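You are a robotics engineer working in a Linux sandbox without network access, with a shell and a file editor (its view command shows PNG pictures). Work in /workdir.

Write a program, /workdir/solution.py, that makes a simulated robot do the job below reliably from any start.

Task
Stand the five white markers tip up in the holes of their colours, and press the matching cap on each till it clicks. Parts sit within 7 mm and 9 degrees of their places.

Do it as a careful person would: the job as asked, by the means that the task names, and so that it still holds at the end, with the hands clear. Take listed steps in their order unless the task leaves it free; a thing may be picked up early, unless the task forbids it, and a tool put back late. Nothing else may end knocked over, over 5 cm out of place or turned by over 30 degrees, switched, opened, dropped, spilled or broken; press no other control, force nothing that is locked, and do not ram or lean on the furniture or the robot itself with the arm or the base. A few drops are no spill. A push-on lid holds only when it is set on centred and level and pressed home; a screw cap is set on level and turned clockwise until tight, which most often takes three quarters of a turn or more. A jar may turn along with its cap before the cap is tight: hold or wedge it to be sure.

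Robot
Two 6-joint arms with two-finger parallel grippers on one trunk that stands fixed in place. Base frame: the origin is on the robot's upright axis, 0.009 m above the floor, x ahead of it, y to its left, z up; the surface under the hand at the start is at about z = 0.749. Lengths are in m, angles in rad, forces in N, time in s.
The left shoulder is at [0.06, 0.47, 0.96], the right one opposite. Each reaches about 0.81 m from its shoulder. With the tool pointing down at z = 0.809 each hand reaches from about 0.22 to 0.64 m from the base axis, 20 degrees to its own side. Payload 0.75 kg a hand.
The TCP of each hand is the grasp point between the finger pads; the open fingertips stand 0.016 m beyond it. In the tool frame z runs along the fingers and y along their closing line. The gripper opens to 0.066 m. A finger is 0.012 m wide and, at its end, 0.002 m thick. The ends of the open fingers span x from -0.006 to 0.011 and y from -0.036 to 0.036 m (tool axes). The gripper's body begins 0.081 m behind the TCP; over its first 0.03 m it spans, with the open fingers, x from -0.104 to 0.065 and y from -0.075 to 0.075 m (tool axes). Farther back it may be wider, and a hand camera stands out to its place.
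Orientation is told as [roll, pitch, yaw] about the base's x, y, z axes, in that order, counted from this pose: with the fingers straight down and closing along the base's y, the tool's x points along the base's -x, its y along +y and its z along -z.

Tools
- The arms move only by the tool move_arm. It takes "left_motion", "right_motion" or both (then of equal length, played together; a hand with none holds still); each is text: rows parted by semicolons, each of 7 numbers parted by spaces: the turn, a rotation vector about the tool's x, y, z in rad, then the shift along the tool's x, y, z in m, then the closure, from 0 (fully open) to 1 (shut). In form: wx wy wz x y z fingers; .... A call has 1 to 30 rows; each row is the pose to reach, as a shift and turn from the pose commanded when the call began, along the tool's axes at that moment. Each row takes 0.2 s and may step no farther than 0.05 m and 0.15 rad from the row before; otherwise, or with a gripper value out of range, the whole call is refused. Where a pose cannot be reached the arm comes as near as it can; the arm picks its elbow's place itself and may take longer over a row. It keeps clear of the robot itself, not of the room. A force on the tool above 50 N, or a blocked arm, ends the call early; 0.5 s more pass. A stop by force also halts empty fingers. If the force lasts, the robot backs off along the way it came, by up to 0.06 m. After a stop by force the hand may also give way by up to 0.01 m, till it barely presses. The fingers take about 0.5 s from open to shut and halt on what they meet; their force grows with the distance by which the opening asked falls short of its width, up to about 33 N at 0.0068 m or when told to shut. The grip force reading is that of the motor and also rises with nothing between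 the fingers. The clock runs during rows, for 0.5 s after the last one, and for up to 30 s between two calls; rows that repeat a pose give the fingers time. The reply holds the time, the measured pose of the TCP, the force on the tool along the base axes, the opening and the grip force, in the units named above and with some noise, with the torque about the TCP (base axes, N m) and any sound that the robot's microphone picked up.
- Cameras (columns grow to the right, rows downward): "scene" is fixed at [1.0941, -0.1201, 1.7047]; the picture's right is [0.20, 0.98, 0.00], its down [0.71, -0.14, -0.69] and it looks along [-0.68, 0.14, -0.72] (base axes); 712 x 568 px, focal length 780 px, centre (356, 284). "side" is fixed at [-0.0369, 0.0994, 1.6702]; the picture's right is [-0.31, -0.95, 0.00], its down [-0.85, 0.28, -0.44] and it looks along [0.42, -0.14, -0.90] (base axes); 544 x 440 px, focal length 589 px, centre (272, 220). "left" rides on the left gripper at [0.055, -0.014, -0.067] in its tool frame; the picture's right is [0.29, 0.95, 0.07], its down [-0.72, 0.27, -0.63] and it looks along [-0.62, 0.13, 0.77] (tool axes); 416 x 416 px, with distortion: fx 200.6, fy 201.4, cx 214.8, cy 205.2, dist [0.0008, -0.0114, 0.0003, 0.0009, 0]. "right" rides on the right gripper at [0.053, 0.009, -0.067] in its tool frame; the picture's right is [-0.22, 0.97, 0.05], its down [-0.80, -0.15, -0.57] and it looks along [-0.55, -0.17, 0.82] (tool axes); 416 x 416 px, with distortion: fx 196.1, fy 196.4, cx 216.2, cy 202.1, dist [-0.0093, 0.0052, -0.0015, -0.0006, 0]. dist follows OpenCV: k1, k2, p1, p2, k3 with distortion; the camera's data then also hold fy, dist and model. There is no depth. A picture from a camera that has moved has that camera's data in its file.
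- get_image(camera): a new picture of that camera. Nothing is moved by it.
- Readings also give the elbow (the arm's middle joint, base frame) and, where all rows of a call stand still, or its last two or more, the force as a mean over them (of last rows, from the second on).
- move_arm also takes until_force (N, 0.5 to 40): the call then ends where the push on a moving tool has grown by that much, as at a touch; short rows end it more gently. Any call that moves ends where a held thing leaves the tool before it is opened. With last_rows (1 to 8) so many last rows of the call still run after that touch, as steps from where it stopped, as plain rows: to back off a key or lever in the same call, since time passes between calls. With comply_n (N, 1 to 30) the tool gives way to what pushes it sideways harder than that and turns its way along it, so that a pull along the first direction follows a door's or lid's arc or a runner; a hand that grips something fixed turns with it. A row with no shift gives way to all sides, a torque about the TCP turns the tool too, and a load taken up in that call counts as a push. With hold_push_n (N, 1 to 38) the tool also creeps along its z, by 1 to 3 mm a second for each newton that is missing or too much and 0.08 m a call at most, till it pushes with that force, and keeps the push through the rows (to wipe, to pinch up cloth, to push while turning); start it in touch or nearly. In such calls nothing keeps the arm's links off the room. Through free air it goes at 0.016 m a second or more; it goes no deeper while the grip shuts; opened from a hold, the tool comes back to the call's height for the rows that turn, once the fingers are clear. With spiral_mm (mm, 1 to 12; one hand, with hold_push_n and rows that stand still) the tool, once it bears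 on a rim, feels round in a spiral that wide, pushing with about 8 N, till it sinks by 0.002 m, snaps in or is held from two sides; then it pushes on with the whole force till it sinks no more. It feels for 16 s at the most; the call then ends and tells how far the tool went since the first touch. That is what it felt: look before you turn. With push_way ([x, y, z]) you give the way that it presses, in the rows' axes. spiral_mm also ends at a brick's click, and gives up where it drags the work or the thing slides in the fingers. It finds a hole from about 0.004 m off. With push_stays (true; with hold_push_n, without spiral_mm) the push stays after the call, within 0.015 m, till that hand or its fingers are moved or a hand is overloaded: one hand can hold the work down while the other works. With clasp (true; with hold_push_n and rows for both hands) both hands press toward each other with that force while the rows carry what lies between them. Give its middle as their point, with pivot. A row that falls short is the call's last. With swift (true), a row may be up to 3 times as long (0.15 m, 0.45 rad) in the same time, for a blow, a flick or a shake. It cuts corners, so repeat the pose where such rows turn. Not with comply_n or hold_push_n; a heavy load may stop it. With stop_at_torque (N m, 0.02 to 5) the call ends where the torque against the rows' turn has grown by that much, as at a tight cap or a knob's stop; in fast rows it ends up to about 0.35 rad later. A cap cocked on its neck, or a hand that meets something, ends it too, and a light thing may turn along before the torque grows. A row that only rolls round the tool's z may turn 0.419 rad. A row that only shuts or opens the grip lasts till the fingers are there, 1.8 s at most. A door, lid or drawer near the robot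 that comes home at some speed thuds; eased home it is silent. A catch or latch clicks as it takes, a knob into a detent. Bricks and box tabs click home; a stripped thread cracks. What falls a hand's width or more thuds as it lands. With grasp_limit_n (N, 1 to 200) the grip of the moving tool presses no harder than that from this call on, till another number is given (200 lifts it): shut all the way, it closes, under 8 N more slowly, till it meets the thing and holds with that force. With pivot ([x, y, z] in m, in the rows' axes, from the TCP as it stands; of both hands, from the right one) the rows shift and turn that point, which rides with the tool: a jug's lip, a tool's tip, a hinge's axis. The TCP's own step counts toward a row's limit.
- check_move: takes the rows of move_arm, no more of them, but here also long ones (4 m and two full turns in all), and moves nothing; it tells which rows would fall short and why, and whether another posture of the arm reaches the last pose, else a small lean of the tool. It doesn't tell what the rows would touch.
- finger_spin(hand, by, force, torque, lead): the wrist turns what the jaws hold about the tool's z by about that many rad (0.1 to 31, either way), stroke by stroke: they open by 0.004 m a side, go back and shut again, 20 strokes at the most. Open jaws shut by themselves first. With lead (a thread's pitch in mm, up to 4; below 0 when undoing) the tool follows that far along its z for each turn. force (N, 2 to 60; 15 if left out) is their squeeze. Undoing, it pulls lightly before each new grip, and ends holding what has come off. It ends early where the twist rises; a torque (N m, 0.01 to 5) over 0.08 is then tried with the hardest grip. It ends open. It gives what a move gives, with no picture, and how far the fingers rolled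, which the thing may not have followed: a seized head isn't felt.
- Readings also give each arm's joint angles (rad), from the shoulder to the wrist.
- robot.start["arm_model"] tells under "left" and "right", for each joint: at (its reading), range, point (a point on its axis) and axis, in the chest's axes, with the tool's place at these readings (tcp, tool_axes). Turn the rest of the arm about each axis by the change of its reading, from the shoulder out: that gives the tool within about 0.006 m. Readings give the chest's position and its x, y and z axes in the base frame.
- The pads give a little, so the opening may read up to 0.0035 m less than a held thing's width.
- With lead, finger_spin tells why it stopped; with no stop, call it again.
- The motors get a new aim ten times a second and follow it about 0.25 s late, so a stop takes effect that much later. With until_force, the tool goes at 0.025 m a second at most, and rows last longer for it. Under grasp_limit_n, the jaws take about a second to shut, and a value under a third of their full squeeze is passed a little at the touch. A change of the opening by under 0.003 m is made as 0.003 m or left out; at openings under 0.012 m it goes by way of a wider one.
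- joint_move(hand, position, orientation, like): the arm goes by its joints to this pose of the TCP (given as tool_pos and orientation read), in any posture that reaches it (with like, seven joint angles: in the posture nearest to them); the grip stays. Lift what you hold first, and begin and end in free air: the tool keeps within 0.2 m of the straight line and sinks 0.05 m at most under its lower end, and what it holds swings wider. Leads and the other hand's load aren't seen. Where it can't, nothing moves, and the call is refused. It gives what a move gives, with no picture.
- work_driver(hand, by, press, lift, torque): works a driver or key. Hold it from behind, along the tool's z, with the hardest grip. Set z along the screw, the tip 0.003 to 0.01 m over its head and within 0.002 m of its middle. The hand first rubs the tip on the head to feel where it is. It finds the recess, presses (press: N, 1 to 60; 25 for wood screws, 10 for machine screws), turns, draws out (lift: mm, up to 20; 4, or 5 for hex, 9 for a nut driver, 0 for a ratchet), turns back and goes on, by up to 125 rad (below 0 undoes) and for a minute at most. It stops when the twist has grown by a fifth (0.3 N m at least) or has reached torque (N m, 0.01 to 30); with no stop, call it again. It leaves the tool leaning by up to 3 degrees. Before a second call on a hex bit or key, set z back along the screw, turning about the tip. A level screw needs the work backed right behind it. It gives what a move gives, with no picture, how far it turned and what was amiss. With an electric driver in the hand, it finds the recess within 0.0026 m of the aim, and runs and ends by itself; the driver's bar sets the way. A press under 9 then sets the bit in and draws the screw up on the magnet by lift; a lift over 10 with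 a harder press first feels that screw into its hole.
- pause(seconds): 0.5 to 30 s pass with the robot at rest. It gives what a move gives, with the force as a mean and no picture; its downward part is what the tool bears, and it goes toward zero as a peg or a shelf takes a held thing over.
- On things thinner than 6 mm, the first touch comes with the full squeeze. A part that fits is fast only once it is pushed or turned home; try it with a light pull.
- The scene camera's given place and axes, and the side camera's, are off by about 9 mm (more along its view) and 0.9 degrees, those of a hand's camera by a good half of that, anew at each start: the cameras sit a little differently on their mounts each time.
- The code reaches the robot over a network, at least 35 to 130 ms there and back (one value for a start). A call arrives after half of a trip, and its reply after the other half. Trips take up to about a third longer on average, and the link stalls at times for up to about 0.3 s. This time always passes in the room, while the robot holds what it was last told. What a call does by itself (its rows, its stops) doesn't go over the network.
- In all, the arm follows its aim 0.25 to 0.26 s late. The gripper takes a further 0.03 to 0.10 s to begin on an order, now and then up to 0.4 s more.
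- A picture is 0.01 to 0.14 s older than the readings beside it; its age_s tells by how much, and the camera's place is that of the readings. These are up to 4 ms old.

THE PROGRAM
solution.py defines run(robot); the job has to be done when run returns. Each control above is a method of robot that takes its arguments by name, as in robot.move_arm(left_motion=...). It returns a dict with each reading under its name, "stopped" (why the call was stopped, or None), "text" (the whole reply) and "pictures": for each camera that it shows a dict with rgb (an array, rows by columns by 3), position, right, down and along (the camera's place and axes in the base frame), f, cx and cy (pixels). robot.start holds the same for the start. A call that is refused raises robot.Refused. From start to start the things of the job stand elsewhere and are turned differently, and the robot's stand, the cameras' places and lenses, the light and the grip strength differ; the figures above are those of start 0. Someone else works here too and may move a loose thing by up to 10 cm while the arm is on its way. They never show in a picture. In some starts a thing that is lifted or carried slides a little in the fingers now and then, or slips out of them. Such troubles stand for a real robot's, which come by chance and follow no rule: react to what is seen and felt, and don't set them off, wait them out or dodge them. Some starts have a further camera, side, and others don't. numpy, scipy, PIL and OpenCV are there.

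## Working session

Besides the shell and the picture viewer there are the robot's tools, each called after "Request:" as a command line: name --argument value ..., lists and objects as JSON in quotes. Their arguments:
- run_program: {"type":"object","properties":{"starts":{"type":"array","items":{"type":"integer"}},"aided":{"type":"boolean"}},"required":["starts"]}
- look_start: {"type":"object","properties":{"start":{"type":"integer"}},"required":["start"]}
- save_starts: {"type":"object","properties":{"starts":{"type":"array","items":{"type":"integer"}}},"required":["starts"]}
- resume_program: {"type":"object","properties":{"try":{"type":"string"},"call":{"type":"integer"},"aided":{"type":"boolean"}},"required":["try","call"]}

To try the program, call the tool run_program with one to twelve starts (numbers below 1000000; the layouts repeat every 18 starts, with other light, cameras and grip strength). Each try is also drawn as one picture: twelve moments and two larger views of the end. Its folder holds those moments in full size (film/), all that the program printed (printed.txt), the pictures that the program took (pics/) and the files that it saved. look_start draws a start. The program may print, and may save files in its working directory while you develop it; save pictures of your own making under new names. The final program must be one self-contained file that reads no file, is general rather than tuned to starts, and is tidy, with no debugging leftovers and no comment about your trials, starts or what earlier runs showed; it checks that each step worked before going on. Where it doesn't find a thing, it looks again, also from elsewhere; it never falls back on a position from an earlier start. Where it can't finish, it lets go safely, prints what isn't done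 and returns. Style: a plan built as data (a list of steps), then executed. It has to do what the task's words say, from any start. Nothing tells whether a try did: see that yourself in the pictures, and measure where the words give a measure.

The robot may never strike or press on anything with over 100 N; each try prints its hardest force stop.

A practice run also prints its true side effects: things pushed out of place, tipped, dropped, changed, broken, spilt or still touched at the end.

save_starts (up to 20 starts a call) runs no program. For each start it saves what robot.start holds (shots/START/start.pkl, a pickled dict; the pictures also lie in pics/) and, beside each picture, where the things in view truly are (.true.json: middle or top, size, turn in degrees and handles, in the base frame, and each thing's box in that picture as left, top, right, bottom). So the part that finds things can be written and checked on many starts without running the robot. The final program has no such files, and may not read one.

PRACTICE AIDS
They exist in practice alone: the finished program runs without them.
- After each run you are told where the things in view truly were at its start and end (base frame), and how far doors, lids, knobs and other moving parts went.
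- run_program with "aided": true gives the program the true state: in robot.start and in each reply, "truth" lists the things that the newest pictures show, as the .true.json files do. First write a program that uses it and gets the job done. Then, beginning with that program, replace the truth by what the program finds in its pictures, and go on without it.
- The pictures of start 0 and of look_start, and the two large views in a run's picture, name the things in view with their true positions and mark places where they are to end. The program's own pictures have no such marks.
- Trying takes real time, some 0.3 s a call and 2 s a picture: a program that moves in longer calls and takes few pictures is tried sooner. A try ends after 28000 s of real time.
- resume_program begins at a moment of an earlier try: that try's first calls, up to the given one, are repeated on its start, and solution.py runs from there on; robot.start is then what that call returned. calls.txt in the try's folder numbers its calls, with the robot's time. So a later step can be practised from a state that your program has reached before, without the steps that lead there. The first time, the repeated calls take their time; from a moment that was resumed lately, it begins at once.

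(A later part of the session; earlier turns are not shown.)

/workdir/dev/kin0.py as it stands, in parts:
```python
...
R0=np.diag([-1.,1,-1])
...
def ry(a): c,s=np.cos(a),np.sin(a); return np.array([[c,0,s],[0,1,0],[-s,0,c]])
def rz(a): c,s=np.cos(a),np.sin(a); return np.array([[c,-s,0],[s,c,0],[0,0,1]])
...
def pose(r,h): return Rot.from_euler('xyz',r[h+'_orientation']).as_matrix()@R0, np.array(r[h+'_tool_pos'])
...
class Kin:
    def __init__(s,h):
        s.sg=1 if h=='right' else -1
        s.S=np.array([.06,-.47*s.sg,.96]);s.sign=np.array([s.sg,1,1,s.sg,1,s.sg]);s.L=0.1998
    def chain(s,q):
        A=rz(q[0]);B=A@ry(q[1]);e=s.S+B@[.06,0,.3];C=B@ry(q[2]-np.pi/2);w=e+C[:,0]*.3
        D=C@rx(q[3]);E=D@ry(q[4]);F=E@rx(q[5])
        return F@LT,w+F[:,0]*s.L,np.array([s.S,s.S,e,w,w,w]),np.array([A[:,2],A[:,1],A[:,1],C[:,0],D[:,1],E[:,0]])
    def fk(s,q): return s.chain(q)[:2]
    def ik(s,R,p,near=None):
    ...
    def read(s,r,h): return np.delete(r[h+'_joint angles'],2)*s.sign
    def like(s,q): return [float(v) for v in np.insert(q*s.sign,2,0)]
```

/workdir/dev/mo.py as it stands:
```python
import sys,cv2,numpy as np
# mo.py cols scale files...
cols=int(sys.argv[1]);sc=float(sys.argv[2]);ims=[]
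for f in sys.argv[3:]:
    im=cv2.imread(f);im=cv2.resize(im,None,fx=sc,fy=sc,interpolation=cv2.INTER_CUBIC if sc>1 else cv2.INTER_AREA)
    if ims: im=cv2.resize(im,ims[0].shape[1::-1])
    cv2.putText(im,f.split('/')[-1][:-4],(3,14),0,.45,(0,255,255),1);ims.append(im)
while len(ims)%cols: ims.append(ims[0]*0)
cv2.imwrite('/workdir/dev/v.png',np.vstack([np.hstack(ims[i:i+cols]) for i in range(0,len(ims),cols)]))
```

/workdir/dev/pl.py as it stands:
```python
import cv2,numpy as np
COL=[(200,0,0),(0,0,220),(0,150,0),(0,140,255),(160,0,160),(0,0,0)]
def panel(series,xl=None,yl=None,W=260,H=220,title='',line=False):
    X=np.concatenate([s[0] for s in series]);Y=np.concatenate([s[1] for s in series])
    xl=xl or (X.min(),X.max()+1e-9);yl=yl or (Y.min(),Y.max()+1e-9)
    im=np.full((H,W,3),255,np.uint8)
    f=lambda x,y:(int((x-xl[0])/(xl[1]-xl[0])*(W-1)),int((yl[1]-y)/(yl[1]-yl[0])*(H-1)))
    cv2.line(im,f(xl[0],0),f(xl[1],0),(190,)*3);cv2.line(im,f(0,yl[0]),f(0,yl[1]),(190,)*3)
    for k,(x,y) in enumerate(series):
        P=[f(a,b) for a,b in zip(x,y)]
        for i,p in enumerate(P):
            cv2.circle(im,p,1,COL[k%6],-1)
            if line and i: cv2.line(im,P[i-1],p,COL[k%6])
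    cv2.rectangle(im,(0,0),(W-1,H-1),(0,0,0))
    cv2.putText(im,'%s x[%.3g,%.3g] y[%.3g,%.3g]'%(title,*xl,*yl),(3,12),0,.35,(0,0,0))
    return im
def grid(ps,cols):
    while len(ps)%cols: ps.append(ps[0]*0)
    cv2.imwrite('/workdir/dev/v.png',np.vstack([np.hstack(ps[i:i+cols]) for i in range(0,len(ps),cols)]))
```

View /workdir/dev/v.png

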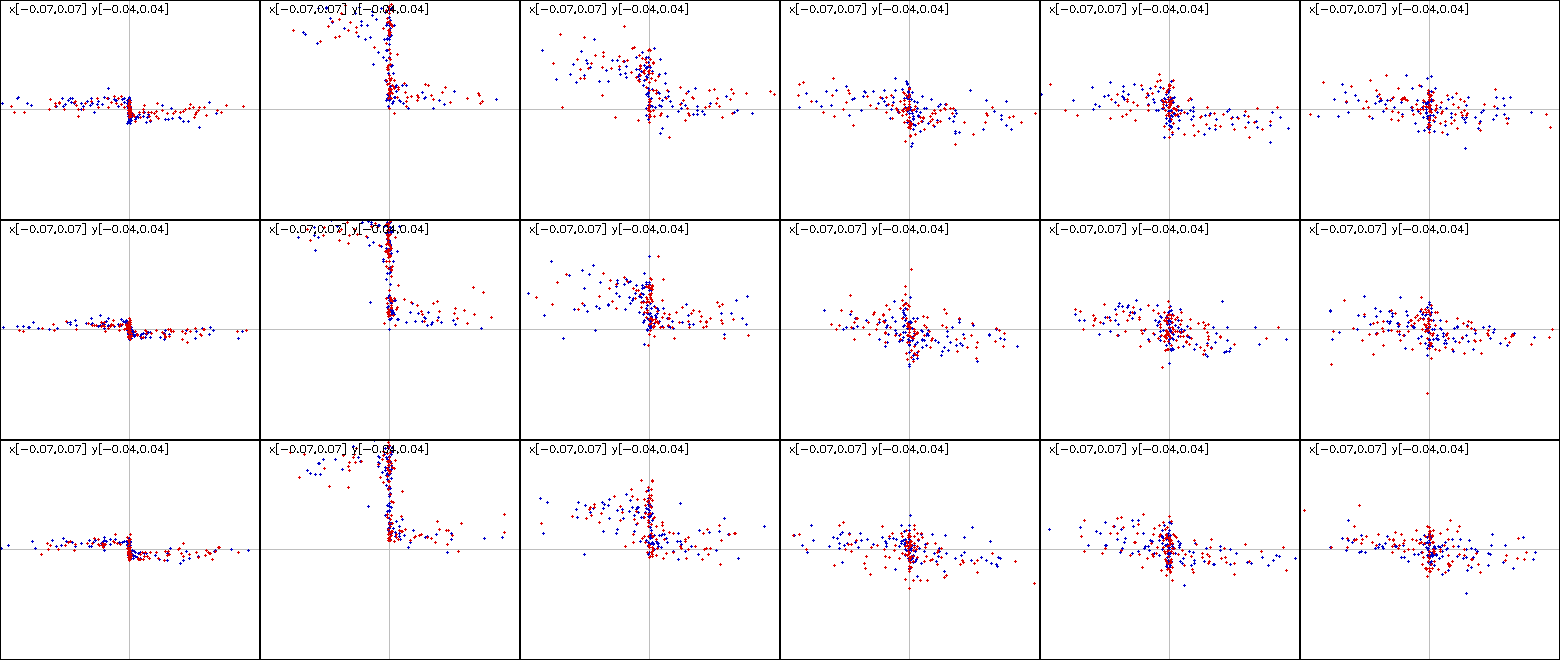

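```bash
cd /workdir; cat > dev/fr2.py <<'E'
import sys; sys.path.insert(0,'dev')
from kin0 import *
from pl import *
np.set_printoptions(precision=2,suppress=True,linewidth=200)
def grav(K,q):
    R,p,P,A=K.chain(q)
    pts=[P[2],P[3],p];out=np.zeros((6,3))
    for j in range(6):
        for k,x in enumerate(pts):
            if k==0 and j>=2 or k==1 and j>=3: continue
            out[j,k]=A[j]@np.cross(x-P[j],[0,0,-1])
    return out
for i,st in enumerate((0,11,16)):
    S,L=pickle.load(open(f'runs/003_start{st}/log.pkl','rb'))
    D=[];G=[];seq=[];n=0
    for e in L:
        h=e['h'];K=Kin(h);K.L=.1995
        q=K.read(e['r'],h);R,p=pose(e['r'],h)
        q=(q+K.ik(R,p,q))/2
        if e['kind']=='jm': n+=1
        if e['kind']=='mv': D.append(np.r_[q-prev,q-e['qc']]);G.append(grav(K,q));seq.append(n)
        prev=q
    D=np.array(D);G=np.array(G);seq=np.array(seq)
    for j in range(6):
        m=(np.abs(D[:,j])>.004)&(np.abs(D[:,6+j])<.07);sg=np.sign(D[m,j]);g=G[m,j]@[.7,.8,.3]
        A=np.c_[sg,g,sg*np.abs(g)];c=np.linalg.lstsq(A,D[m,6+j],rcond=None)[0];res=D[m,6+j]-A@c
        same=seq[m][1:]==seq[m][:-1]
        print(st,j,c*1e3,'res %.2f within %.2f'%(res.std()*1e3,np.diff(res)[same].std()/1.414*1e3),np.linalg.lstsq(np.c_[sg,sg*np.abs(g),G[m,j]],D[m,6+j],rcond=None)[0]*1e3)
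print(set(l.split(':')[0] for e in L for l in e['r']['text'].split('\n')))
E
python3 dev/fr2.py
```

```text
0 0 [-1.84  0.    0.  ] res 1.80 within 1.71 [-1.84  0.    0.    0.    0.  ]
0 1 [ -4.56  30.51 -14.35] res 3.17 within 2.78 [ -4.55 -14.36  24.62  17.97  13.89]
0 2 [ -2.11  24.93 -13.1 ] res 5.02 within 4.97 [ -1.94 -13.75  -0.    28.73  -0.16]
0 3 [ -1.63 121.73 -35.94] res 2.90 within 2.58 [ -1.63 -35.94   0.     0.    36.52]
0 4 [ -2.89  53.84 -50.66] res 3.46 within 3.79 [ -2.89 -50.66   0.     0.    16.15]
0 5 [-1.87  0.    0.  ] res 3.94 within 3.85 [-1.87  0.    0.    0.    0.  ]
11 0 [-1.52  0.    0.  ] res 1.19 within 1.07 [-1.52  0.    0.    0.    0.  ]
11 1 [-15.9   32.27   2.49] res 5.38 within 5.49 [-14.6    0.62  37.45  30.46  -0.31]
11 2 [-14.02  23.47  29.06] res 4.40 within 3.47 [-13.73  28.17  -0.    21.29   4.9 ]
11 3 [ -2.1  133.62  -4.27] res 2.92 within 2.55 [-2.1  -4.27  0.    0.   40.09]
11 4 [-2.97 68.32  8.33] res 3.61 within 3.47 [-2.97  8.33  0.    0.   20.5 ]
11 5 [-2.15  0.    0.  ] res 4.06 within 4.26 [-2.15  0.    0.    0.    0.  ]
16 0 [-1.86  0.    0.  ] res 1.37 within 1.49 [-1.86  0.    0.    0.    0.  ]
16 1 [ -1.19  30.94 -19.21] res 2.82 within 3.16 [ -1.05 -19.32  40.09 -13.44  37.45]
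16 2 [-10.96  22.14  17.86] res 4.53 within 5.02 [-10.94  17.81  -0.    20.05   4.63]
16 3 [ -1.88 153.    -2.16] res 3.47 within 3.42 [-1.88 -2.16  0.    0.   45.9 ]
16 4 [ -2.67  57.07 -30.82] res 3.81 within 3.34 [ -2.67 -30.82   0.     0.    17.12]
16 5 [-1.95  0.    0.  ] res 3.94 within 3.58 [-1.95  0.    0.    0.    0.  ]
{'time', 'left_joint angles', "right joints allow a turn about the tool's z of", 'right_finger_force', "left joints allow a turn about the tool's z of", 'right_contact_force', 'chest position', 'left_tool_pos', 'chest axes', 'left_finger_force', 'right_orientation', 'right_tool_pos', 'left_elbow', 'right_elbow', 'right_mean force', 'right_moment', 'left_gripper_width', 'left_mean force', 'left_contact_force', 'left_orientation', 'right_gripper_width', 'right_joint angles', 'left_moment'}
```

```bash
cd /workdir; cat > dev/fr3.py <<'E'
exec(open('dev/fr2.py').read().split('for i,st')[0])
for mode in ('cmd','meas'):
  for i,st in enumerate((0,11,16)):
    S,L=pickle.load(open(f'runs/003_start{st}/log.pkl','rb'))
    D=[];G=[];seq=[];n=0;J=[]
    for e in L:
        h=e['h'];K=Kin(h);K.L=.1995
        q=K.read(e['r'],h);R,p=pose(e['r'],h)
        q=(q+K.ik(R,p,q))/2
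        if e['kind']=='jm': n+=1;Rc,pc=K.fk(e['qc']);k=0
        if e['kind']=='mv':
            Ra,pa=K.fk(pq);Rb,pb=K.fk(e['qc']);w=Rot.from_matrix(Ra.T@Rb).as_rotvec();d=Ra.T@(pb-pa)
            B=Rc if mode=='cmd' else pR
            pc=pc+B@d;Rc=Rot.from_rotvec(B@w).as_matrix()@Rc
            D.append(np.r_[q-prev,q-K.ik(Rc,pc,q)]);G.append(grav(K,q));seq.append(n)
            if k==0: J.append(D[-1][6:])
            k+=1
        prev=q;pq=e['qc'];pR=R
    D=np.array(D);G=np.array(G);seq=np.array(seq);o=[]
    for j in range(6):
        m=(np.abs(D[:,j])>.004)&(np.abs(D[:,6+j])<.07);sg=np.sign(D[m,j]);g=G[m,j]@[.7,.8,.3]
        A=np.c_[sg,g,sg*np.abs(g)];c=np.linalg.lstsq(A,D[m,6+j],rcond=None)[0];res=D[m,6+j]-A@c
        o.append(np.median(np.abs(res))*1.48e3)
        if mode=='meas': print('    ',j,c*1e3)
    print(mode,st,np.array(o),np.std(J,0)*1e3)
E
python3 dev/fr3.py
```

```text
cmd 0 [1.82 2.53 4.31 2.93 3.92 3.91] [ 2.29 12.33  8.03  5.34  4.88  4.49]
cmd 11 [1.32 2.88 4.15 2.7  4.12 3.98] [ 2.   13.68  6.95  6.74  4.69  5.86]
cmd 16 [1.54 1.93 4.41 2.5  4.38 3.47] [ 2.19 12.94  8.1   4.89  5.23  4.31]
     0 [-1.53  0.    0.  ]
     1 [-9.9  29.26 -2.5 ]
     2 [  4.73  25.96 -38.72]
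     3 [ -1.57 114.13 -30.38]
     4 [ -2.52  35.34 -90.41]
     5 [-2.7  0.   0. ]
meas 0 [2.08 2.8  5.08 3.75 3.77 4.62] [ 2.29 12.33  8.03  5.34  4.88  4.49]
     0 [-1.24  0.    0.  ]
     1 [-19.26  31.81  10.71]
     2 [-14.64  22.26  24.43]
     3 [ -1.14 125.88 -34.1 ]
     4 [-3.08 70.11 -3.18]
     5 [-3.07  0.    0.  ]
meas 11 [1.41 3.71 5.15 3.31 4.15 4.66] [ 2.   13.68  6.95  6.74  4.69  5.86]
     0 [-1.6  0.   0. ]
     1 [ -2.44  30.85 -14.52]
     2 [ -2.45  20.78 -10.89]
     3 [ -0.94 146.52 -23.36]
     4 [ -2.71  54.02 -41.3 ]
     5 [-2.67  0.    0.  ]
meas 16 [1.53 2.57 4.66 3.24 4.17 3.91] [ 2.19 12.94  8.1   4.89  5.23  4.31]
```

```bash
cd /workdir; sed -i 's/s.L=0.1998/s.L=0.1995/' dev/kin0.py; cat dev/kin0.py > solution.py; cat >> solution.py <<'E'
def run(robot):
    LOG=[];rng=np.random.default_rng(1)
    def jm(h,K,q):
        R,p=K.fk(q)
        return robot.joint_move(hand=h,position=list(p),orientation=list(Rot.from_matrix(R@R0.T).as_euler('xyz')),like=K.like(q))
    def park(h):
        K=Kin(h);jm(h,K,K.ik(R0,np.array([.33,-.47*K.sg,1.05]))[0])
    park('left');park('right')
    h='left';K=Kin(h)
    def mv(q,q2,n,g=0):
        Ra,pa=K.fk(q);rows=[]
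        for t in np.arange(1,n+1)/n:
            Rb,pb=K.fk(q+(q2-q)*(1-(1-t)**2))
            rows.append(np.r_[Rot.from_matrix(Ra.T@Rb).as_rotvec(),Ra.T@(pb-pa),g])
        return robot.move_arm(**{h+'_motion':';'.join(' '.join('%.6f'%v for v in x) for x in rows)})
    for R,p in ((rz(-.1)@ry(-1.05)@R0,[.45,.1,.95]),(rz(-.5)@ry(-.45)@R0,[.42,.15,.88])):
        q0=q=min(K.ik(R,np.array(p)),key=lambda q:abs(q[3]))
        r=jm(h,K,q);LOG.append(dict(h=h,kind='jm',qc=q,r=r))
        for k in range(40):
            q2=q0+rng.normal(0,1,6)*[.01,.03,.02,.015,.015,.015]
            r=mv(q,q2,5 if k%2 else 2);q=q2
            LOG.append(dict(h=h,kind='mv',qc=q,r=r,n=k%2))
    for g in (0,.2,.4,.6,.7,.8,.9,1,.7,.6,.4):
        r=mv(q,q,4,g);print(g,r['left_gripper_width'],r['left_finger_force'])
        LOG.append(dict(h=h,kind='g',qc=q,r=r,pic=robot.get_image(camera=h)))
    q2=q.copy();q2[4]=-.5;q2[3]=.3;q2[5]+=1
    r=mv(q,q2,30,.4);print(q2,K.read(r,h),r['text'][-300:],r['time']);q=q2
    for yaw,tilt in ((0,0),(1.57,0),(-1.57,0),(-1.57,1.57),(-1.57,.8)):
        q=min(K.ik(rz(yaw)@ry(-tilt)@R0,np.array([.45,.12,1.0])),key=lambda q:abs(q[3]));r=jm(h,K,q);r=mv(q,q,3,.75)
        LOG.append(dict(h=h,kind='s',qc=q,r=r,pic=robot.get_image(camera='scene'),side=robot.get_image(camera='side')))
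    pickle.dump((robot.start,LOG),open('log.pkl','wb'))
E
```

```text
(no output)
```

Request:
run_program --starts '[6]' --aided true

```text
start 6: the program ran to its end; ended at 156 s after 127 calls; force stops 0; side effects: none; picture: runs/004_start6/film.png
truly, at the start (base frame, m): marker stand middle [0.433, 0.219, 0.791], turned -174.0 degrees; red brush marker middle [0.365, 0.274, 0.773], turned -98.0 degrees; orange brush marker middle [0.395, 0.339, 0.773], turned -92.0 degrees; green brush marker middle [0.403, 0.02, 0.773], turned 90.0 degrees; blue brush marker middle [0.257, 0.135, 0.773], turned -179.0 degrees; purple brush marker middle [0.388, -0.037, 0.773], turned 82.0 degrees; red marker cap middle [0.455, 0.078, 0.773], turned -23.0 degrees; orange marker cap middle [0.306, 0.372, 0.773], turned 86.0 degrees; green marker cap middle [0.383, 0.064, 0.773], turned 70.0 degrees; blue marker cap middle [0.46, 0.391, 0.773], turned 99.0 degrees; purple marker cap middle [0.382, -0.097, 0.773], turned 111.0 degrees; white thumb nut middle [0.371, -0.326, 0.797], turned -64.0 degrees; runner cover middle [0.371, -0.328, 0.783], turned -64.0 degrees; refill middle [0.369, -0.323, 0.778], turned -64.0 degrees; purple runner middle [0.371, -0.328, 0.785], turned -64.0 degrees; cassette middle [0.49, -0.302, 0.774], turned -110.0 degrees
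truly, at the end (base frame, m): marker stand middle [0.433, 0.219, 0.791], turned -174.0 degrees; red brush marker middle [0.365, 0.274, 0.773], turned -98.0 degrees; orange brush marker middle [0.395, 0.339, 0.773], turned -92.0 degrees; green brush marker middle [0.403, 0.02, 0.773], turned 90.0 degrees; blue brush marker middle [0.257, 0.135, 0.773], turned -179.0 degrees; purple brush marker middle [0.388, -0.037, 0.773], turned 82.0 degrees; red marker cap middle [0.455, 0.078, 0.773], turned -23.0 degrees; orange marker cap middle [0.306, 0.372, 0.773], turned 86.0 degrees; green marker cap middle [0.383, 0.064, 0.773], turned 70.0 degrees; blue marker cap middle [0.46, 0.391, 0.773], turned 99.0 degrees; purple marker cap middle [0.382, -0.097, 0.773], turned 111.0 degrees; white thumb nut middle [0.371, -0.326, 0.797], turned -64.0 degrees; runner cover middle [0.371, -0.328, 0.783], turned -64.0 degrees; happy easter strip middle [0.659, 0.145, 0.768], turned -134.0 degrees; refill middle [0.369, -0.323, 0.778], turned -64.0 degrees; grid paper middle [0.666, 0.173, 0.768], turned -93.0 degrees
0 0.066 0.0
0.2 0.0531 0.1
0.4 0.0399 0.1
0.6 0.0261 0.1
0.7 0.0201 0.0
0.8 0.0129 0.1
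0.9 0.006 0.1
1 0.0 17.8
0.7 0.0201 0.1
0.6 0.0261 0.0
0.4 0.0399 0.2
[-0.7730978   0.329297    1.85654408  0.3        -0.5         0.54668927] [-0.773  0.346  1.862  0.298 -0.496  0.548] 066
right_finger_force: 0.0
right_joint angles: [0.002, -0.278, 0.0, 1.915, 0.002, 1.527, 0.0]
right_elbow: [0.0348, -0.4699, 1.2649]
left joints allow a turn about the tool's z of: [2.443, -3.491]
chest position: [0.0001, -0.0, 0.9601]
chest axes: [[1.0, 0.0, 0.0], [0.0, 1.0, 0.0], [0.0, 0.0, 1.0]] 133.8
```

```bash
cd /workdir; cat > dev/fr4.py <<'E'
exec(open('dev/fr2.py').read().split('for i,st')[0])
S,L=pickle.load(open(f'runs/004_start6/log.pkl','rb'))
ps=[];D=[]
for e in L:
    if e['kind'] not in('jm','mv'): continue
    h=e['h'];K=Kin(h)
    q=K.read(e['r'],h);R,p=pose(e['r'],h)
    q=(q+K.ik(R,p,q))/2
    if e['kind']=='mv': D.append(np.r_[q-prev,q-e['qc'],e['n']])
    else: print(q,grav(K,q)@[.7,.8,.3])
    prev=q
D=np.array(D)
for d in (D[:40],D[40:]):
    for j in range(6): ps.append(panel([(d[d[:,12]==k,j],d[d[:,12]==k,6+j]) for k in (0,1)],(-.07,.07),(-.04,.04)))
grid(ps,6)
E
python3 dev/fr4.py; cp dev/v.png dev/v2.png; python3 dev/mo.py 3 0.9 runs/004_start6/pics/[01][0-9][1-9]*scene.png
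```

```text
[-1.02  0.38  1.8   1.4   0.78 -1.92] [ 0.    0.6   0.3  -0.03 -0.02 -0.  ]
[-0.78  0.34  1.86  0.24  0.56 -0.46] [ 0.    0.57  0.29 -0.01  0.02 -0.  ]
```

View /workdir/dev/v2.png

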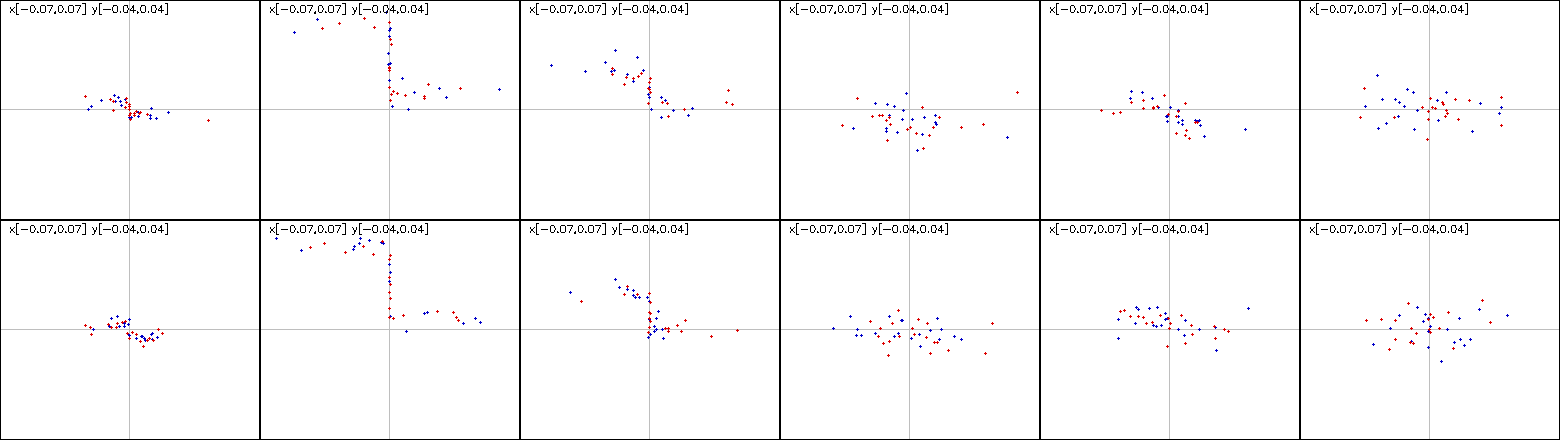

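View /workdir/dev/v.png

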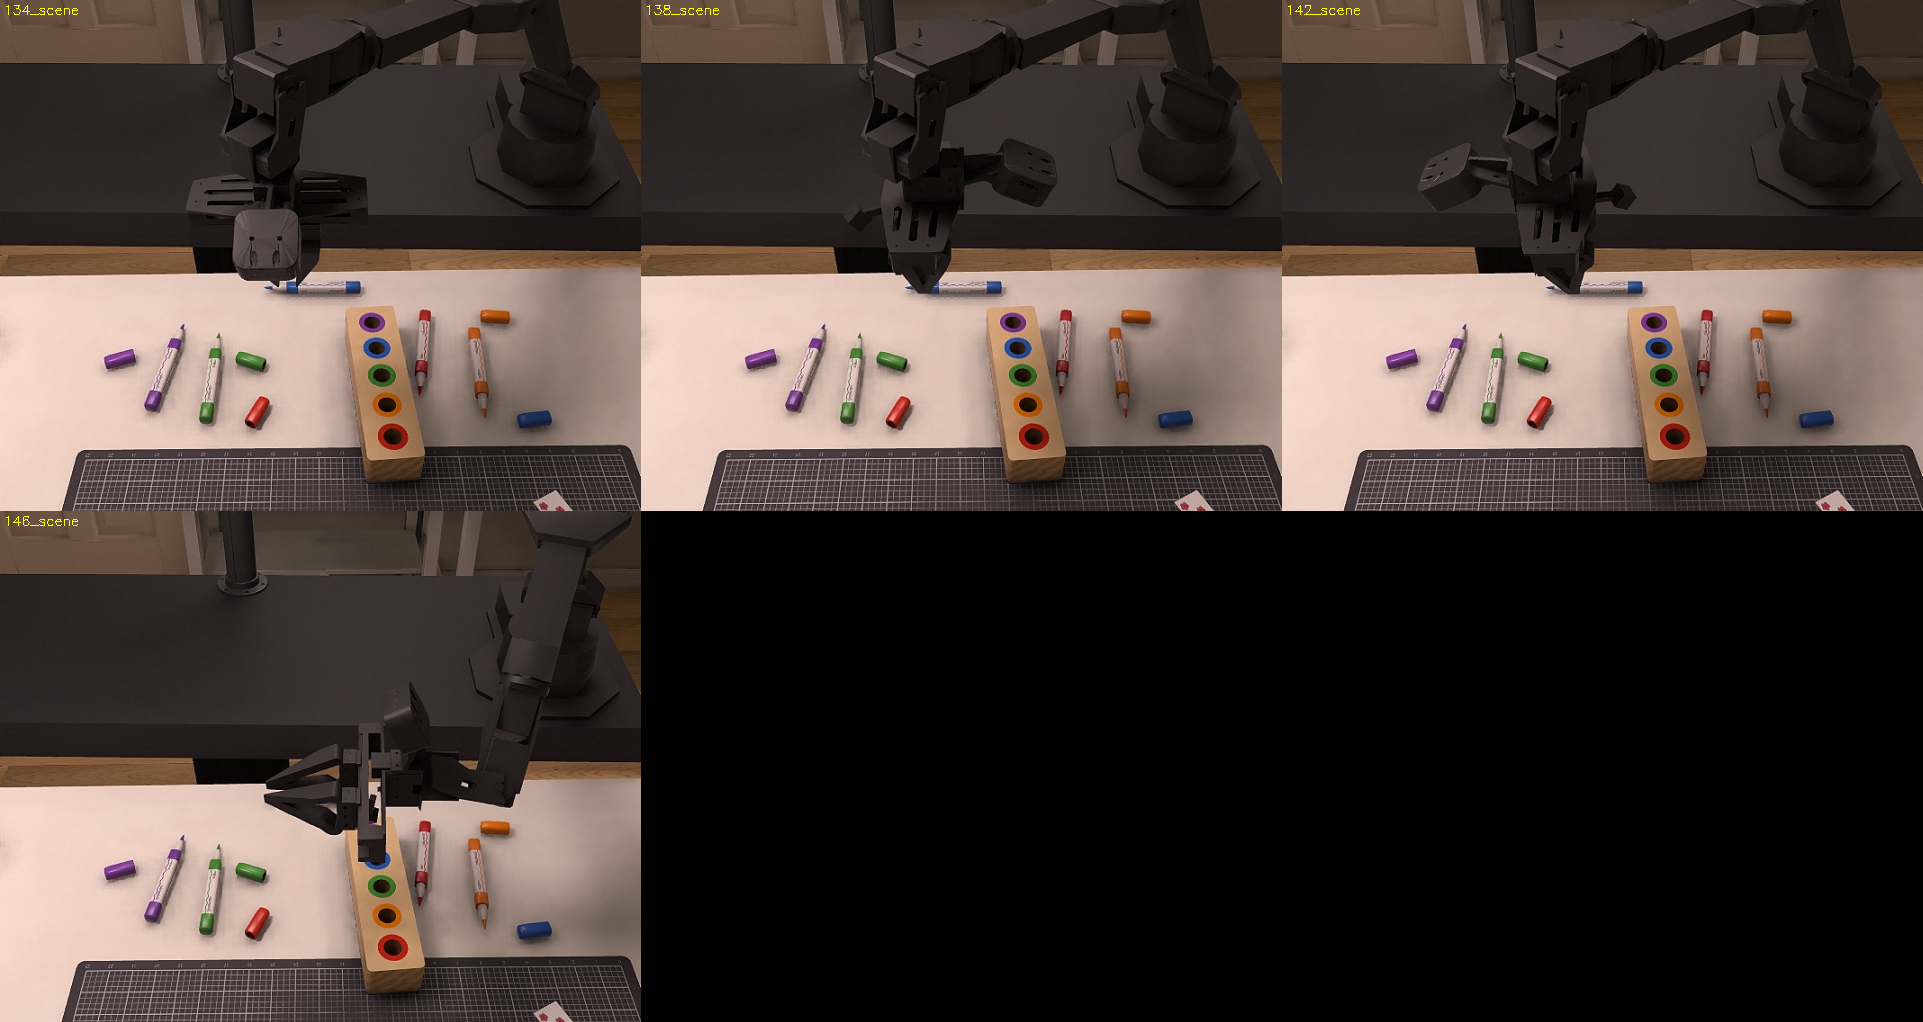

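```bash
cd /workdir; cat > dev/z.py <<'E'
import cv2,numpy as np
d='runs/002_start0/pics/'
def crop(f,x0,y0,x1,y1,k):
    im=cv2.resize(cv2.imread(d+f)[y0:y1,x0:x1],None,fx=k,fy=k,interpolation=cv2.INTER_CUBIC);return im
a=crop('054_right.png',45,90,355,160,5)
b=crop('051_right.png',155,110,250,180,6);c=crop('049_right.png',195,130,260,210,6)[:420];e=crop('059_right.png',205,100,303,185,6)[:420]
row=np.hstack([b,c,e]);row=np.pad(row,((0,0),(0,a.shape[1]-row.shape[1]),(0,0)))
cv2.imwrite('dev/v.png',np.vstack([a,row]))
E
python3 dev/z.py
```

```text
(no output)
```

View /workdir/dev/v.png

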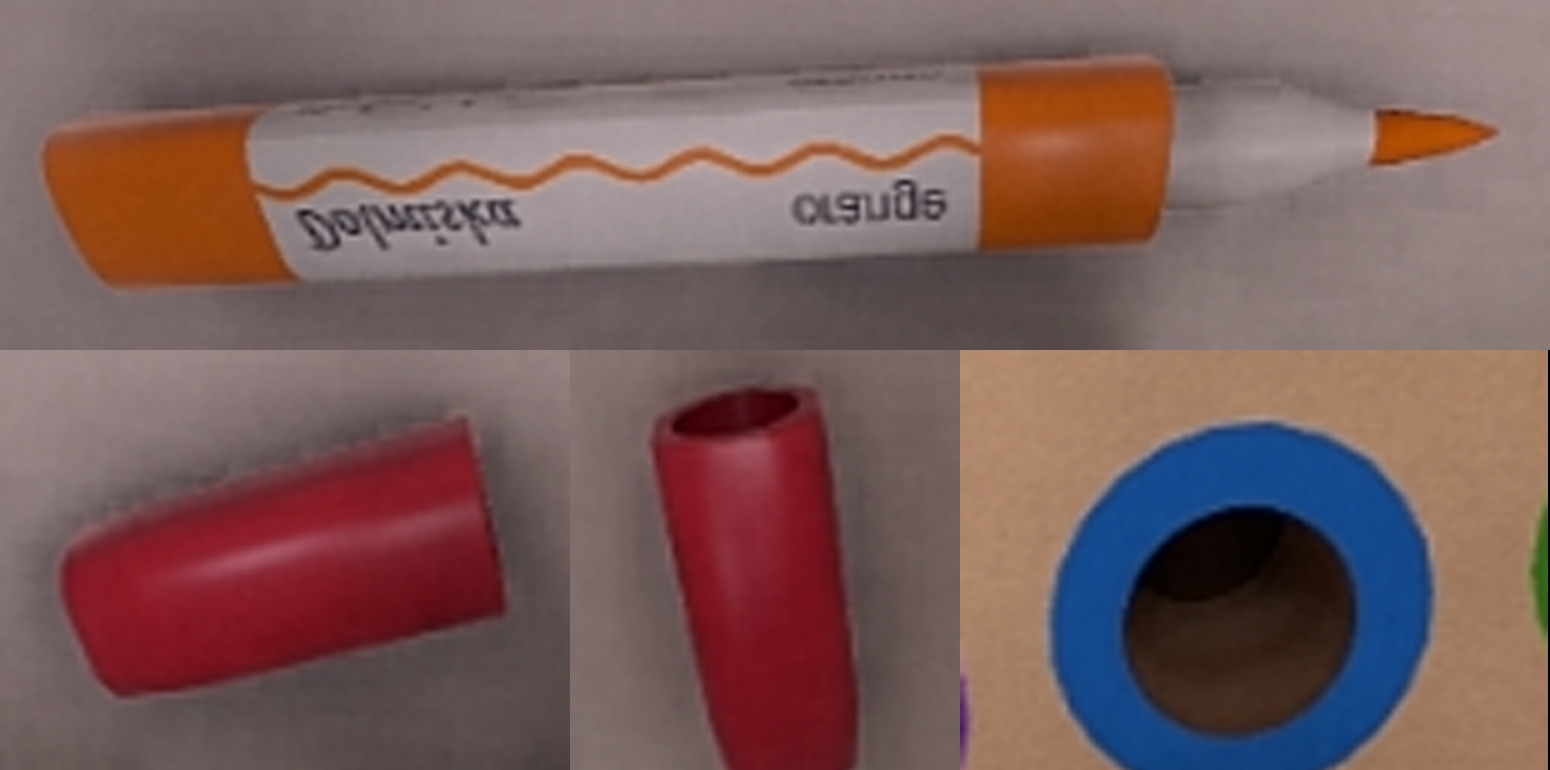

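```bash
cd /workdir; cat dev/kin0.py > solution.py; cat >> solution.py <<'E'
def run(robot):
    LOG=[];T={t['name']:t for t in robot.start['truth']}
    def jm(h,K,q):
        R,p=K.fk(q)
        return robot.joint_move(hand=h,position=list(p),orientation=list(Rot.from_matrix(R@R0.T).as_euler('xyz')),like=K.like(q))
    def park(h):
        K=Kin(h);q=K.ik(R0,np.array([.33,-.47*K.sg,1.05]))[0];jm(h,K,q);return q
    q=park('left');park('right')
    h='left';K=Kin(h)
    def mv(q2,g=0):
        nonlocal q
        Ra,pa=K.fk(q);rows=[];n=int(min(30,max(3,np.abs(q2-q).sum()/.08)))
        for t in np.arange(1,n+1)/n:
            Rb,pb=K.fk(q+(q2-q)*t)
            rows.append(np.r_[Rot.from_matrix(Ra.T@Rb).as_rotvec(),Ra.T@(pb-pa),g])
        r=robot.move_arm(**{h+'_motion':';'.join(' '.join('%.6f'%v for v in x) for x in rows)});q=q2
        return r
    for name in ('blue marker cap','orange marker cap','orange brush marker'):
        c=np.array(T[name]['centre'])
        for yaw in np.arange(-2.8,2.6,.48):
          for back,hgt in ((.035,.05),(-.02,.05)):
            R=rz(yaw)@R0;p=c+R[:,0]*back+[0,0,hgt]
            p[1]=max(p[1],.315)
            r=mv(K.ik(R,p)[0])
            LOG.append(dict(h=h,kind='v',name=name,qc=q,r=r,pic=robot.get_image(camera=h)))
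    pickle.dump((robot.start,LOG),open('log.pkl','wb'))
E
```

```text
(no output)
```

Request:
run_program --starts '[6]' --aided true

```text
start 6: the program crashed; ended at 61 s after 51 calls; force stops 0; side effects: none; picture: runs/005_start6/film.png
truly, at the start (base frame, m): marker stand middle [0.433, 0.219, 0.791], turned -174.0 degrees; red brush marker middle [0.365, 0.274, 0.773], turned -98.0 degrees; orange brush marker middle [0.395, 0.339, 0.773], turned -92.0 degrees; green brush marker middle [0.403, 0.02, 0.773], turned 90.0 degrees; blue brush marker middle [0.257, 0.135, 0.773], turned -179.0 degrees; purple brush marker middle [0.388, -0.037, 0.773], turned 82.0 degrees; red marker cap middle [0.455, 0.078, 0.773], turned -23.0 degrees; orange marker cap middle [0.306, 0.372, 0.773], turned 86.0 degrees; green marker cap middle [0.383, 0.064, 0.773], turned 70.0 degrees; blue marker cap middle [0.46, 0.391, 0.773], turned 99.0 degrees; purple marker cap middle [0.382, -0.097, 0.773], turned 111.0 degrees; white thumb nut middle [0.371, -0.326, 0.797], turned -64.0 degrees; runner cover middle [0.371, -0.328, 0.783], turned -64.0 degrees; refill middle [0.369, -0.323, 0.778], turned -64.0 degrees; purple runner middle [0.371, -0.328, 0.785], turned -64.0 degrees; cassette middle [0.49, -0.302, 0.774], turned -110.0 degrees
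truly, at the end (base frame, m): marker stand middle [0.433, 0.219, 0.791], turned -174.0 degrees; red brush marker middle [0.365, 0.274, 0.773], turned -98.0 degrees; orange brush marker middle [0.395, 0.339, 0.773], turned -92.0 degrees; green brush marker middle [0.403, 0.02, 0.773], turned 90.0 degrees; blue brush marker middle [0.257, 0.135, 0.773], turned -179.0 degrees; purple brush marker middle [0.388, -0.037, 0.773], turned 82.0 degrees; red marker cap middle [0.455, 0.078, 0.773], turned -23.0 degrees; orange marker cap middle [0.306, 0.372, 0.773], turned 86.0 degrees; green marker cap middle [0.383, 0.064, 0.773], turned 70.0 degrees; blue marker cap middle [0.46, 0.391, 0.773], turned 99.0 degrees; purple marker cap middle [0.382, -0.097, 0.773], turned 111.0 degrees; flower print scrap middle [0.579, 0.401, 0.768], turned -152.0 degrees; sky blue brush end cap middle [0.493, 0.567, 0.773], turned -1.0 degrees; slate grey brush end cap middle [0.543, 0.564, 0.773], turned 6.0 degrees; trial print card middle [0.622, 0.452, 0.769], turned -16.0 degrees; light yellow fine end cap middle [0.636, 0.393, 0.776], turned -142.0 degrees
Traceback (most recent call last):
  File "solution.py", line 54, in run
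    r=mv(K.ik(R,p)[0])
  File "solution.py", line 46, in mv
    r=robot.move_arm(**{h+'_motion':';'.join(' '.join('%.6f'%v for v in x) for x in rows)});q=q2
Refused: row 1 steps farther than a row can; nothing moved
```

```bash
cd /workdir; cat > dev/z.py <<'E'
import cv2,numpy as np,pickle
S,L=pickle.load(open('runs/005_start6/log.pkl','rb'))
ims=[]
for e in L[0:24:2]+L[24:48:4]+L[48:72:4]:
    t=[t for t in e['pic']['truth'] if t['name']==e['name']][0];b=t['box']
    if isinstance(b,dict): b=b['left']
    im=e['pic']['pictures']['left']['rgb'][:,:,::-1];s=max(b[2]-b[0],b[3]-b[1])+10
    ims.append(cv2.resize(cv2.getRectSubPix(im,(s,s),((b[0]+b[2])/2,(b[1]+b[3])/2)),(280,280),interpolation=cv2.INTER_CUBIC))
print(t)
cv2.imwrite('dev/v.png',np.vstack([np.hstack(ims[i:i+6]) for i in range(0,24,6)]))
E
python3 dev/z.py || python3 -c "
import pickle
S,L=pickle.load(open('runs/005_start6/log.pkl','rb'));print(L[0]['pic']['truth'][:2])"
```

```text
Traceback (most recent call last):
  File "/workdir/dev/z.py", line 2, in <module>
    S,L=pickle.load(open('runs/005_start6/log.pkl','rb'))
                    ~~~~^^^^^^^^^^^^^^^^^^^^^^^^^^^^^^^^
FileNotFoundError: [Errno 2] No such file or directory: 'runs/005_start6/log.pkl'
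Traceback (most recent call last):
  File "<string>", line 3, in <module>
    S,L=pickle.load(open('runs/005_start6/log.pkl','rb'));print(L[0]['pic']['truth'][:2])
                    ~~~~^^^^^^^^^^^^^^^^^^^^^^^^^^^^^^^^
FileNotFoundError: [Errno 2] No such file or directory: 'runs/005_start6/log.pkl'
```

```bash
cd /workdir; cat > dev/z.py <<'E'
import cv2,numpy as np,glob
ims=[]
for f in sorted(glob.glob('runs/005_start6/pics/*left.png'))[1:25:2]:
    im=cv2.imread(f);hsv=cv2.cvtColor(im,cv2.COLOR_BGR2HSV)
    m=((abs(hsv[...,0].astype(int)-108)<10)&(hsv[...,1]>130)).astype(np.uint8);m[200:]=0
    n,l,st,c=cv2.connectedComponentsWithStats(m);k=1+st[1:,4].argmax()
    ims.append(cv2.resize(cv2.getRectSubPix(im,(90,90),tuple(c[k])),(360,360),interpolation=cv2.INTER_CUBIC))
cv2.imwrite('dev/v.png',np.vstack([np.hstack(ims[i:i+4]) for i in range(0,12,4)]))
E
python3 dev/z.py
```

```text
Traceback (most recent call last):
  File "/workdir/dev/z.py", line 6, in <module>
    n,l,st,c=cv2.connectedComponentsWithStats(m);k=1+st[1:,4].argmax()
                                                     ~~~~~~~~~~~~~~~^^
ValueError: attempt to get argmax of an empty sequence
```

View /workdir/dev/v.png

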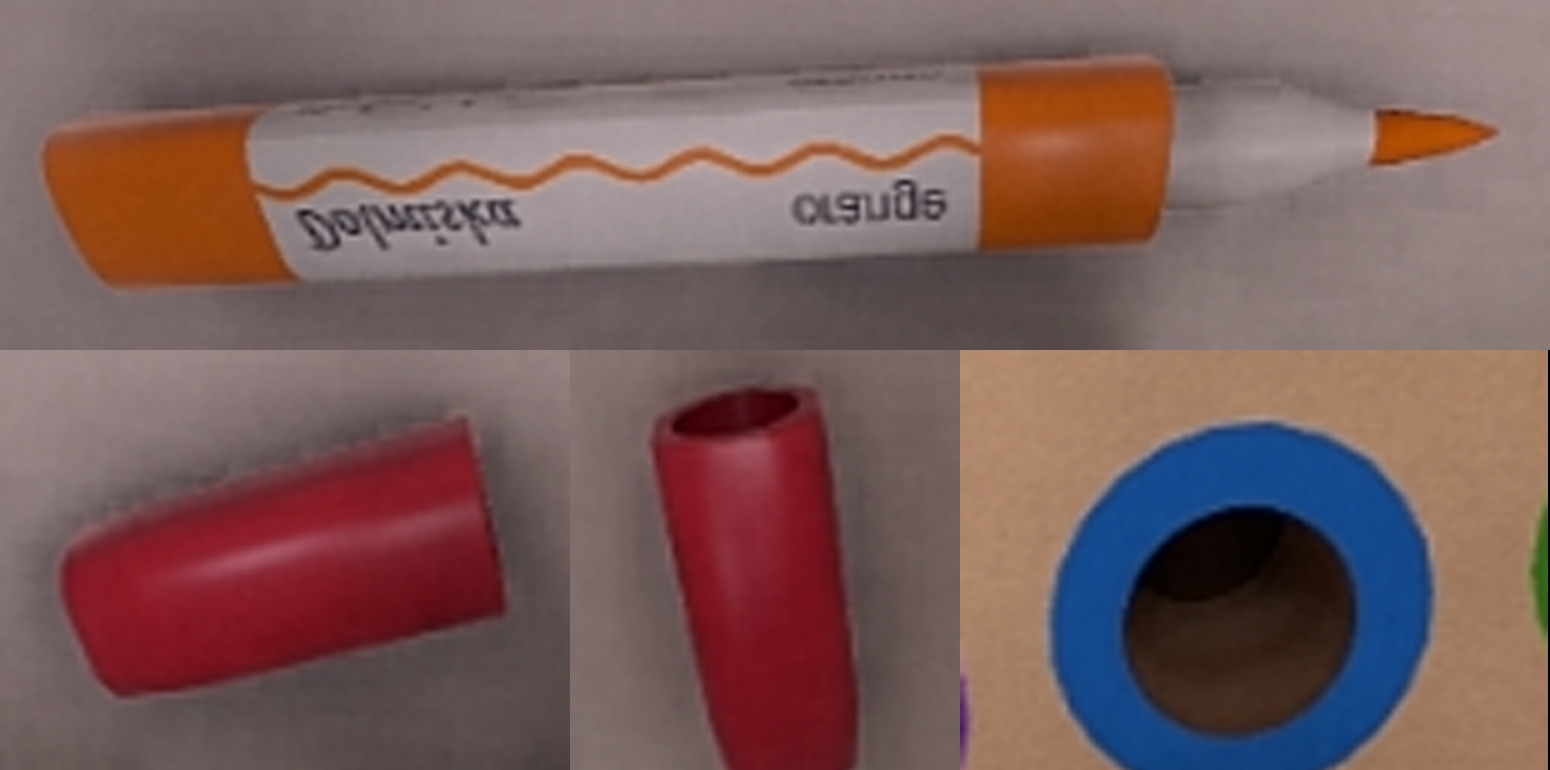

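```bash
cd /workdir; sed -i 's/\[1:25:2\]/[1:25]/; s/m\[200:\]=0/m[230:]=0\n    if m.sum()<300: continue/' dev/z.py; sed -i 's/^cv2.imwrite.*/ims=ims[:18]+[ims[0]*0]*(18-len(ims));cv2.imwrite("dev\/v.png",np.vstack([np.hstack(ims[i:i+6]) for i in range(0,18,6)]))/; s/360,360/300,300/' dev/z.py; python3 dev/z.py
```

```text
(no output)
```

View /workdir/dev/v.png

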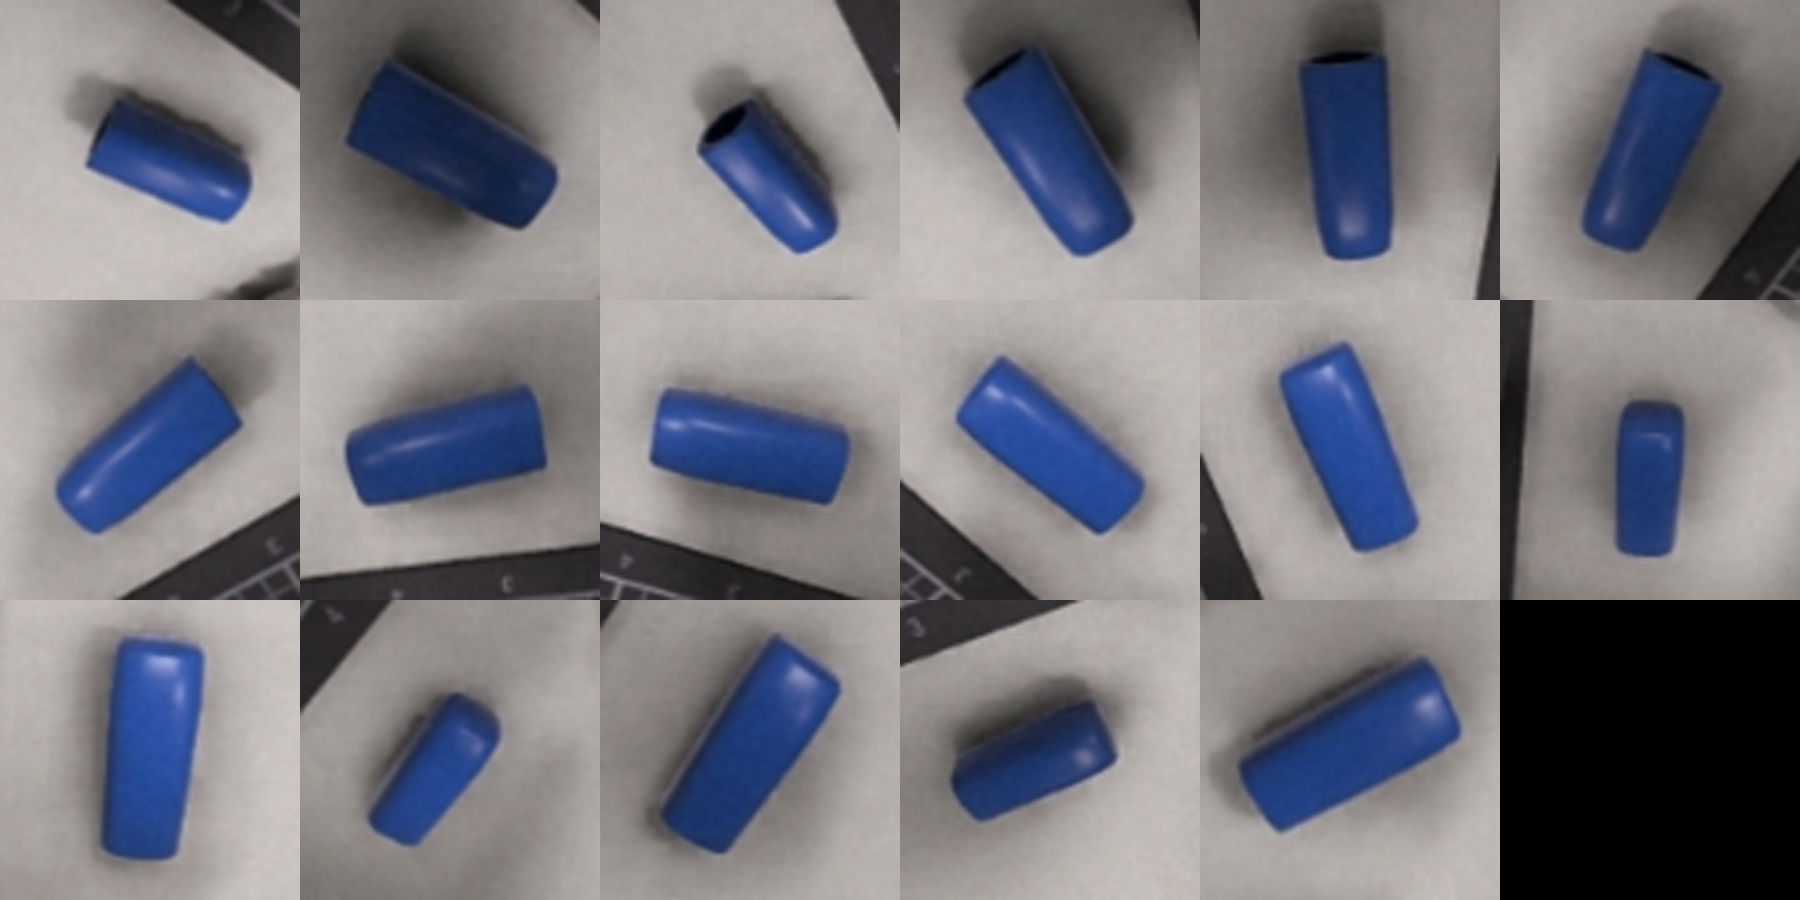

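Request:
save_starts --starts '[20,21,22,23,24,25,26,27,28,29,30,31,32,33,34,35,36,37,38,39]'

```text
shots/20: start.pkl, pics/000_scene.true.json, pics/000_right.true.json, pics/000_left.true.json, pics/000_side.true.json
shots/21: start.pkl, pics/000_scene.true.json, pics/000_right.true.json, pics/000_left.true.json, pics/000_side.true.json
shots/22: start.pkl, pics/000_scene.true.json, pics/000_right.true.json, pics/000_left.true.json, pics/000_side.true.json
shots/23: start.pkl, pics/000_scene.true.json, pics/000_right.true.json, pics/000_left.true.json, pics/000_side.true.json
shots/24: start.pkl, pics/000_scene.true.json, pics/000_right.true.json, pics/000_left.true.json, pics/000_side.true.json
shots/25: start.pkl, pics/000_scene.true.json, pics/000_right.true.json, pics/000_left.true.json, pics/000_side.true.json
shots/26: start.pkl, pics/000_scene.true.json, pics/000_right.true.json, pics/000_left.true.json, pics/000_side.true.json
shots/27: start.pkl, pics/000_scene.true.json, pics/000_right.true.json, pics/000_left.true.json, pics/000_side.true.json
shots/28: start.pkl, pics/000_scene.true.json, pics/000_right.true.json, pics/000_left.true.json, pics/000_side.true.json
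shots/29: start.pkl, pics/000_scene.true.json, pics/000_right.true.json, pics/000_left.true.json, pics/000_side.true.json
shots/30: start.pkl, pics/000_scene.true.json, pics/000_right.true.json, pics/000_left.true.json, pics/000_side.true.json
shots/31: start.pkl, pics/000_scene.true.json, pics/000_right.true.json, pics/000_left.true.json, pics/000_side.true.json
shots/32: start.pkl, pics/000_scene.true.json, pics/000_right.true.json, pics/000_left.true.json, pics/000_side.true.json
shots/33: start.pkl, pics/000_scene.true.json, pics/000_right.true.json, pics/000_left.true.json, pics/000_side.true.json
shots/34: start.pkl, pics/000_scene.true.json, pics/000_right.true.json, pics/000_left.true.json, pics/000_side.true.json
shots/35: start.pkl, pics/000_scene.true.json, pics/000_right.true.json, pics/000_left.true.json, pics/000_side.true.json
shots/36: start.pkl, pics/000_scene.true.json, pics/000_right.true.json, pics/000_left.true.json, pics/000_side.true.json
shots/37: start.pkl, pics/000_scene.true.json, pics/000_right.true.json, pics/000_left.true.json, pics/000_side.true.json
shots/38: start.pkl, pics/000_scene.true.json, pics/000_right.true.json, pics/000_left.true.json, pics/000_side.true.json
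shots/39: start.pkl, pics/000_scene.true.json, pics/000_right.true.json, pics/000_left.true.json, pics/000_side.true.json
```

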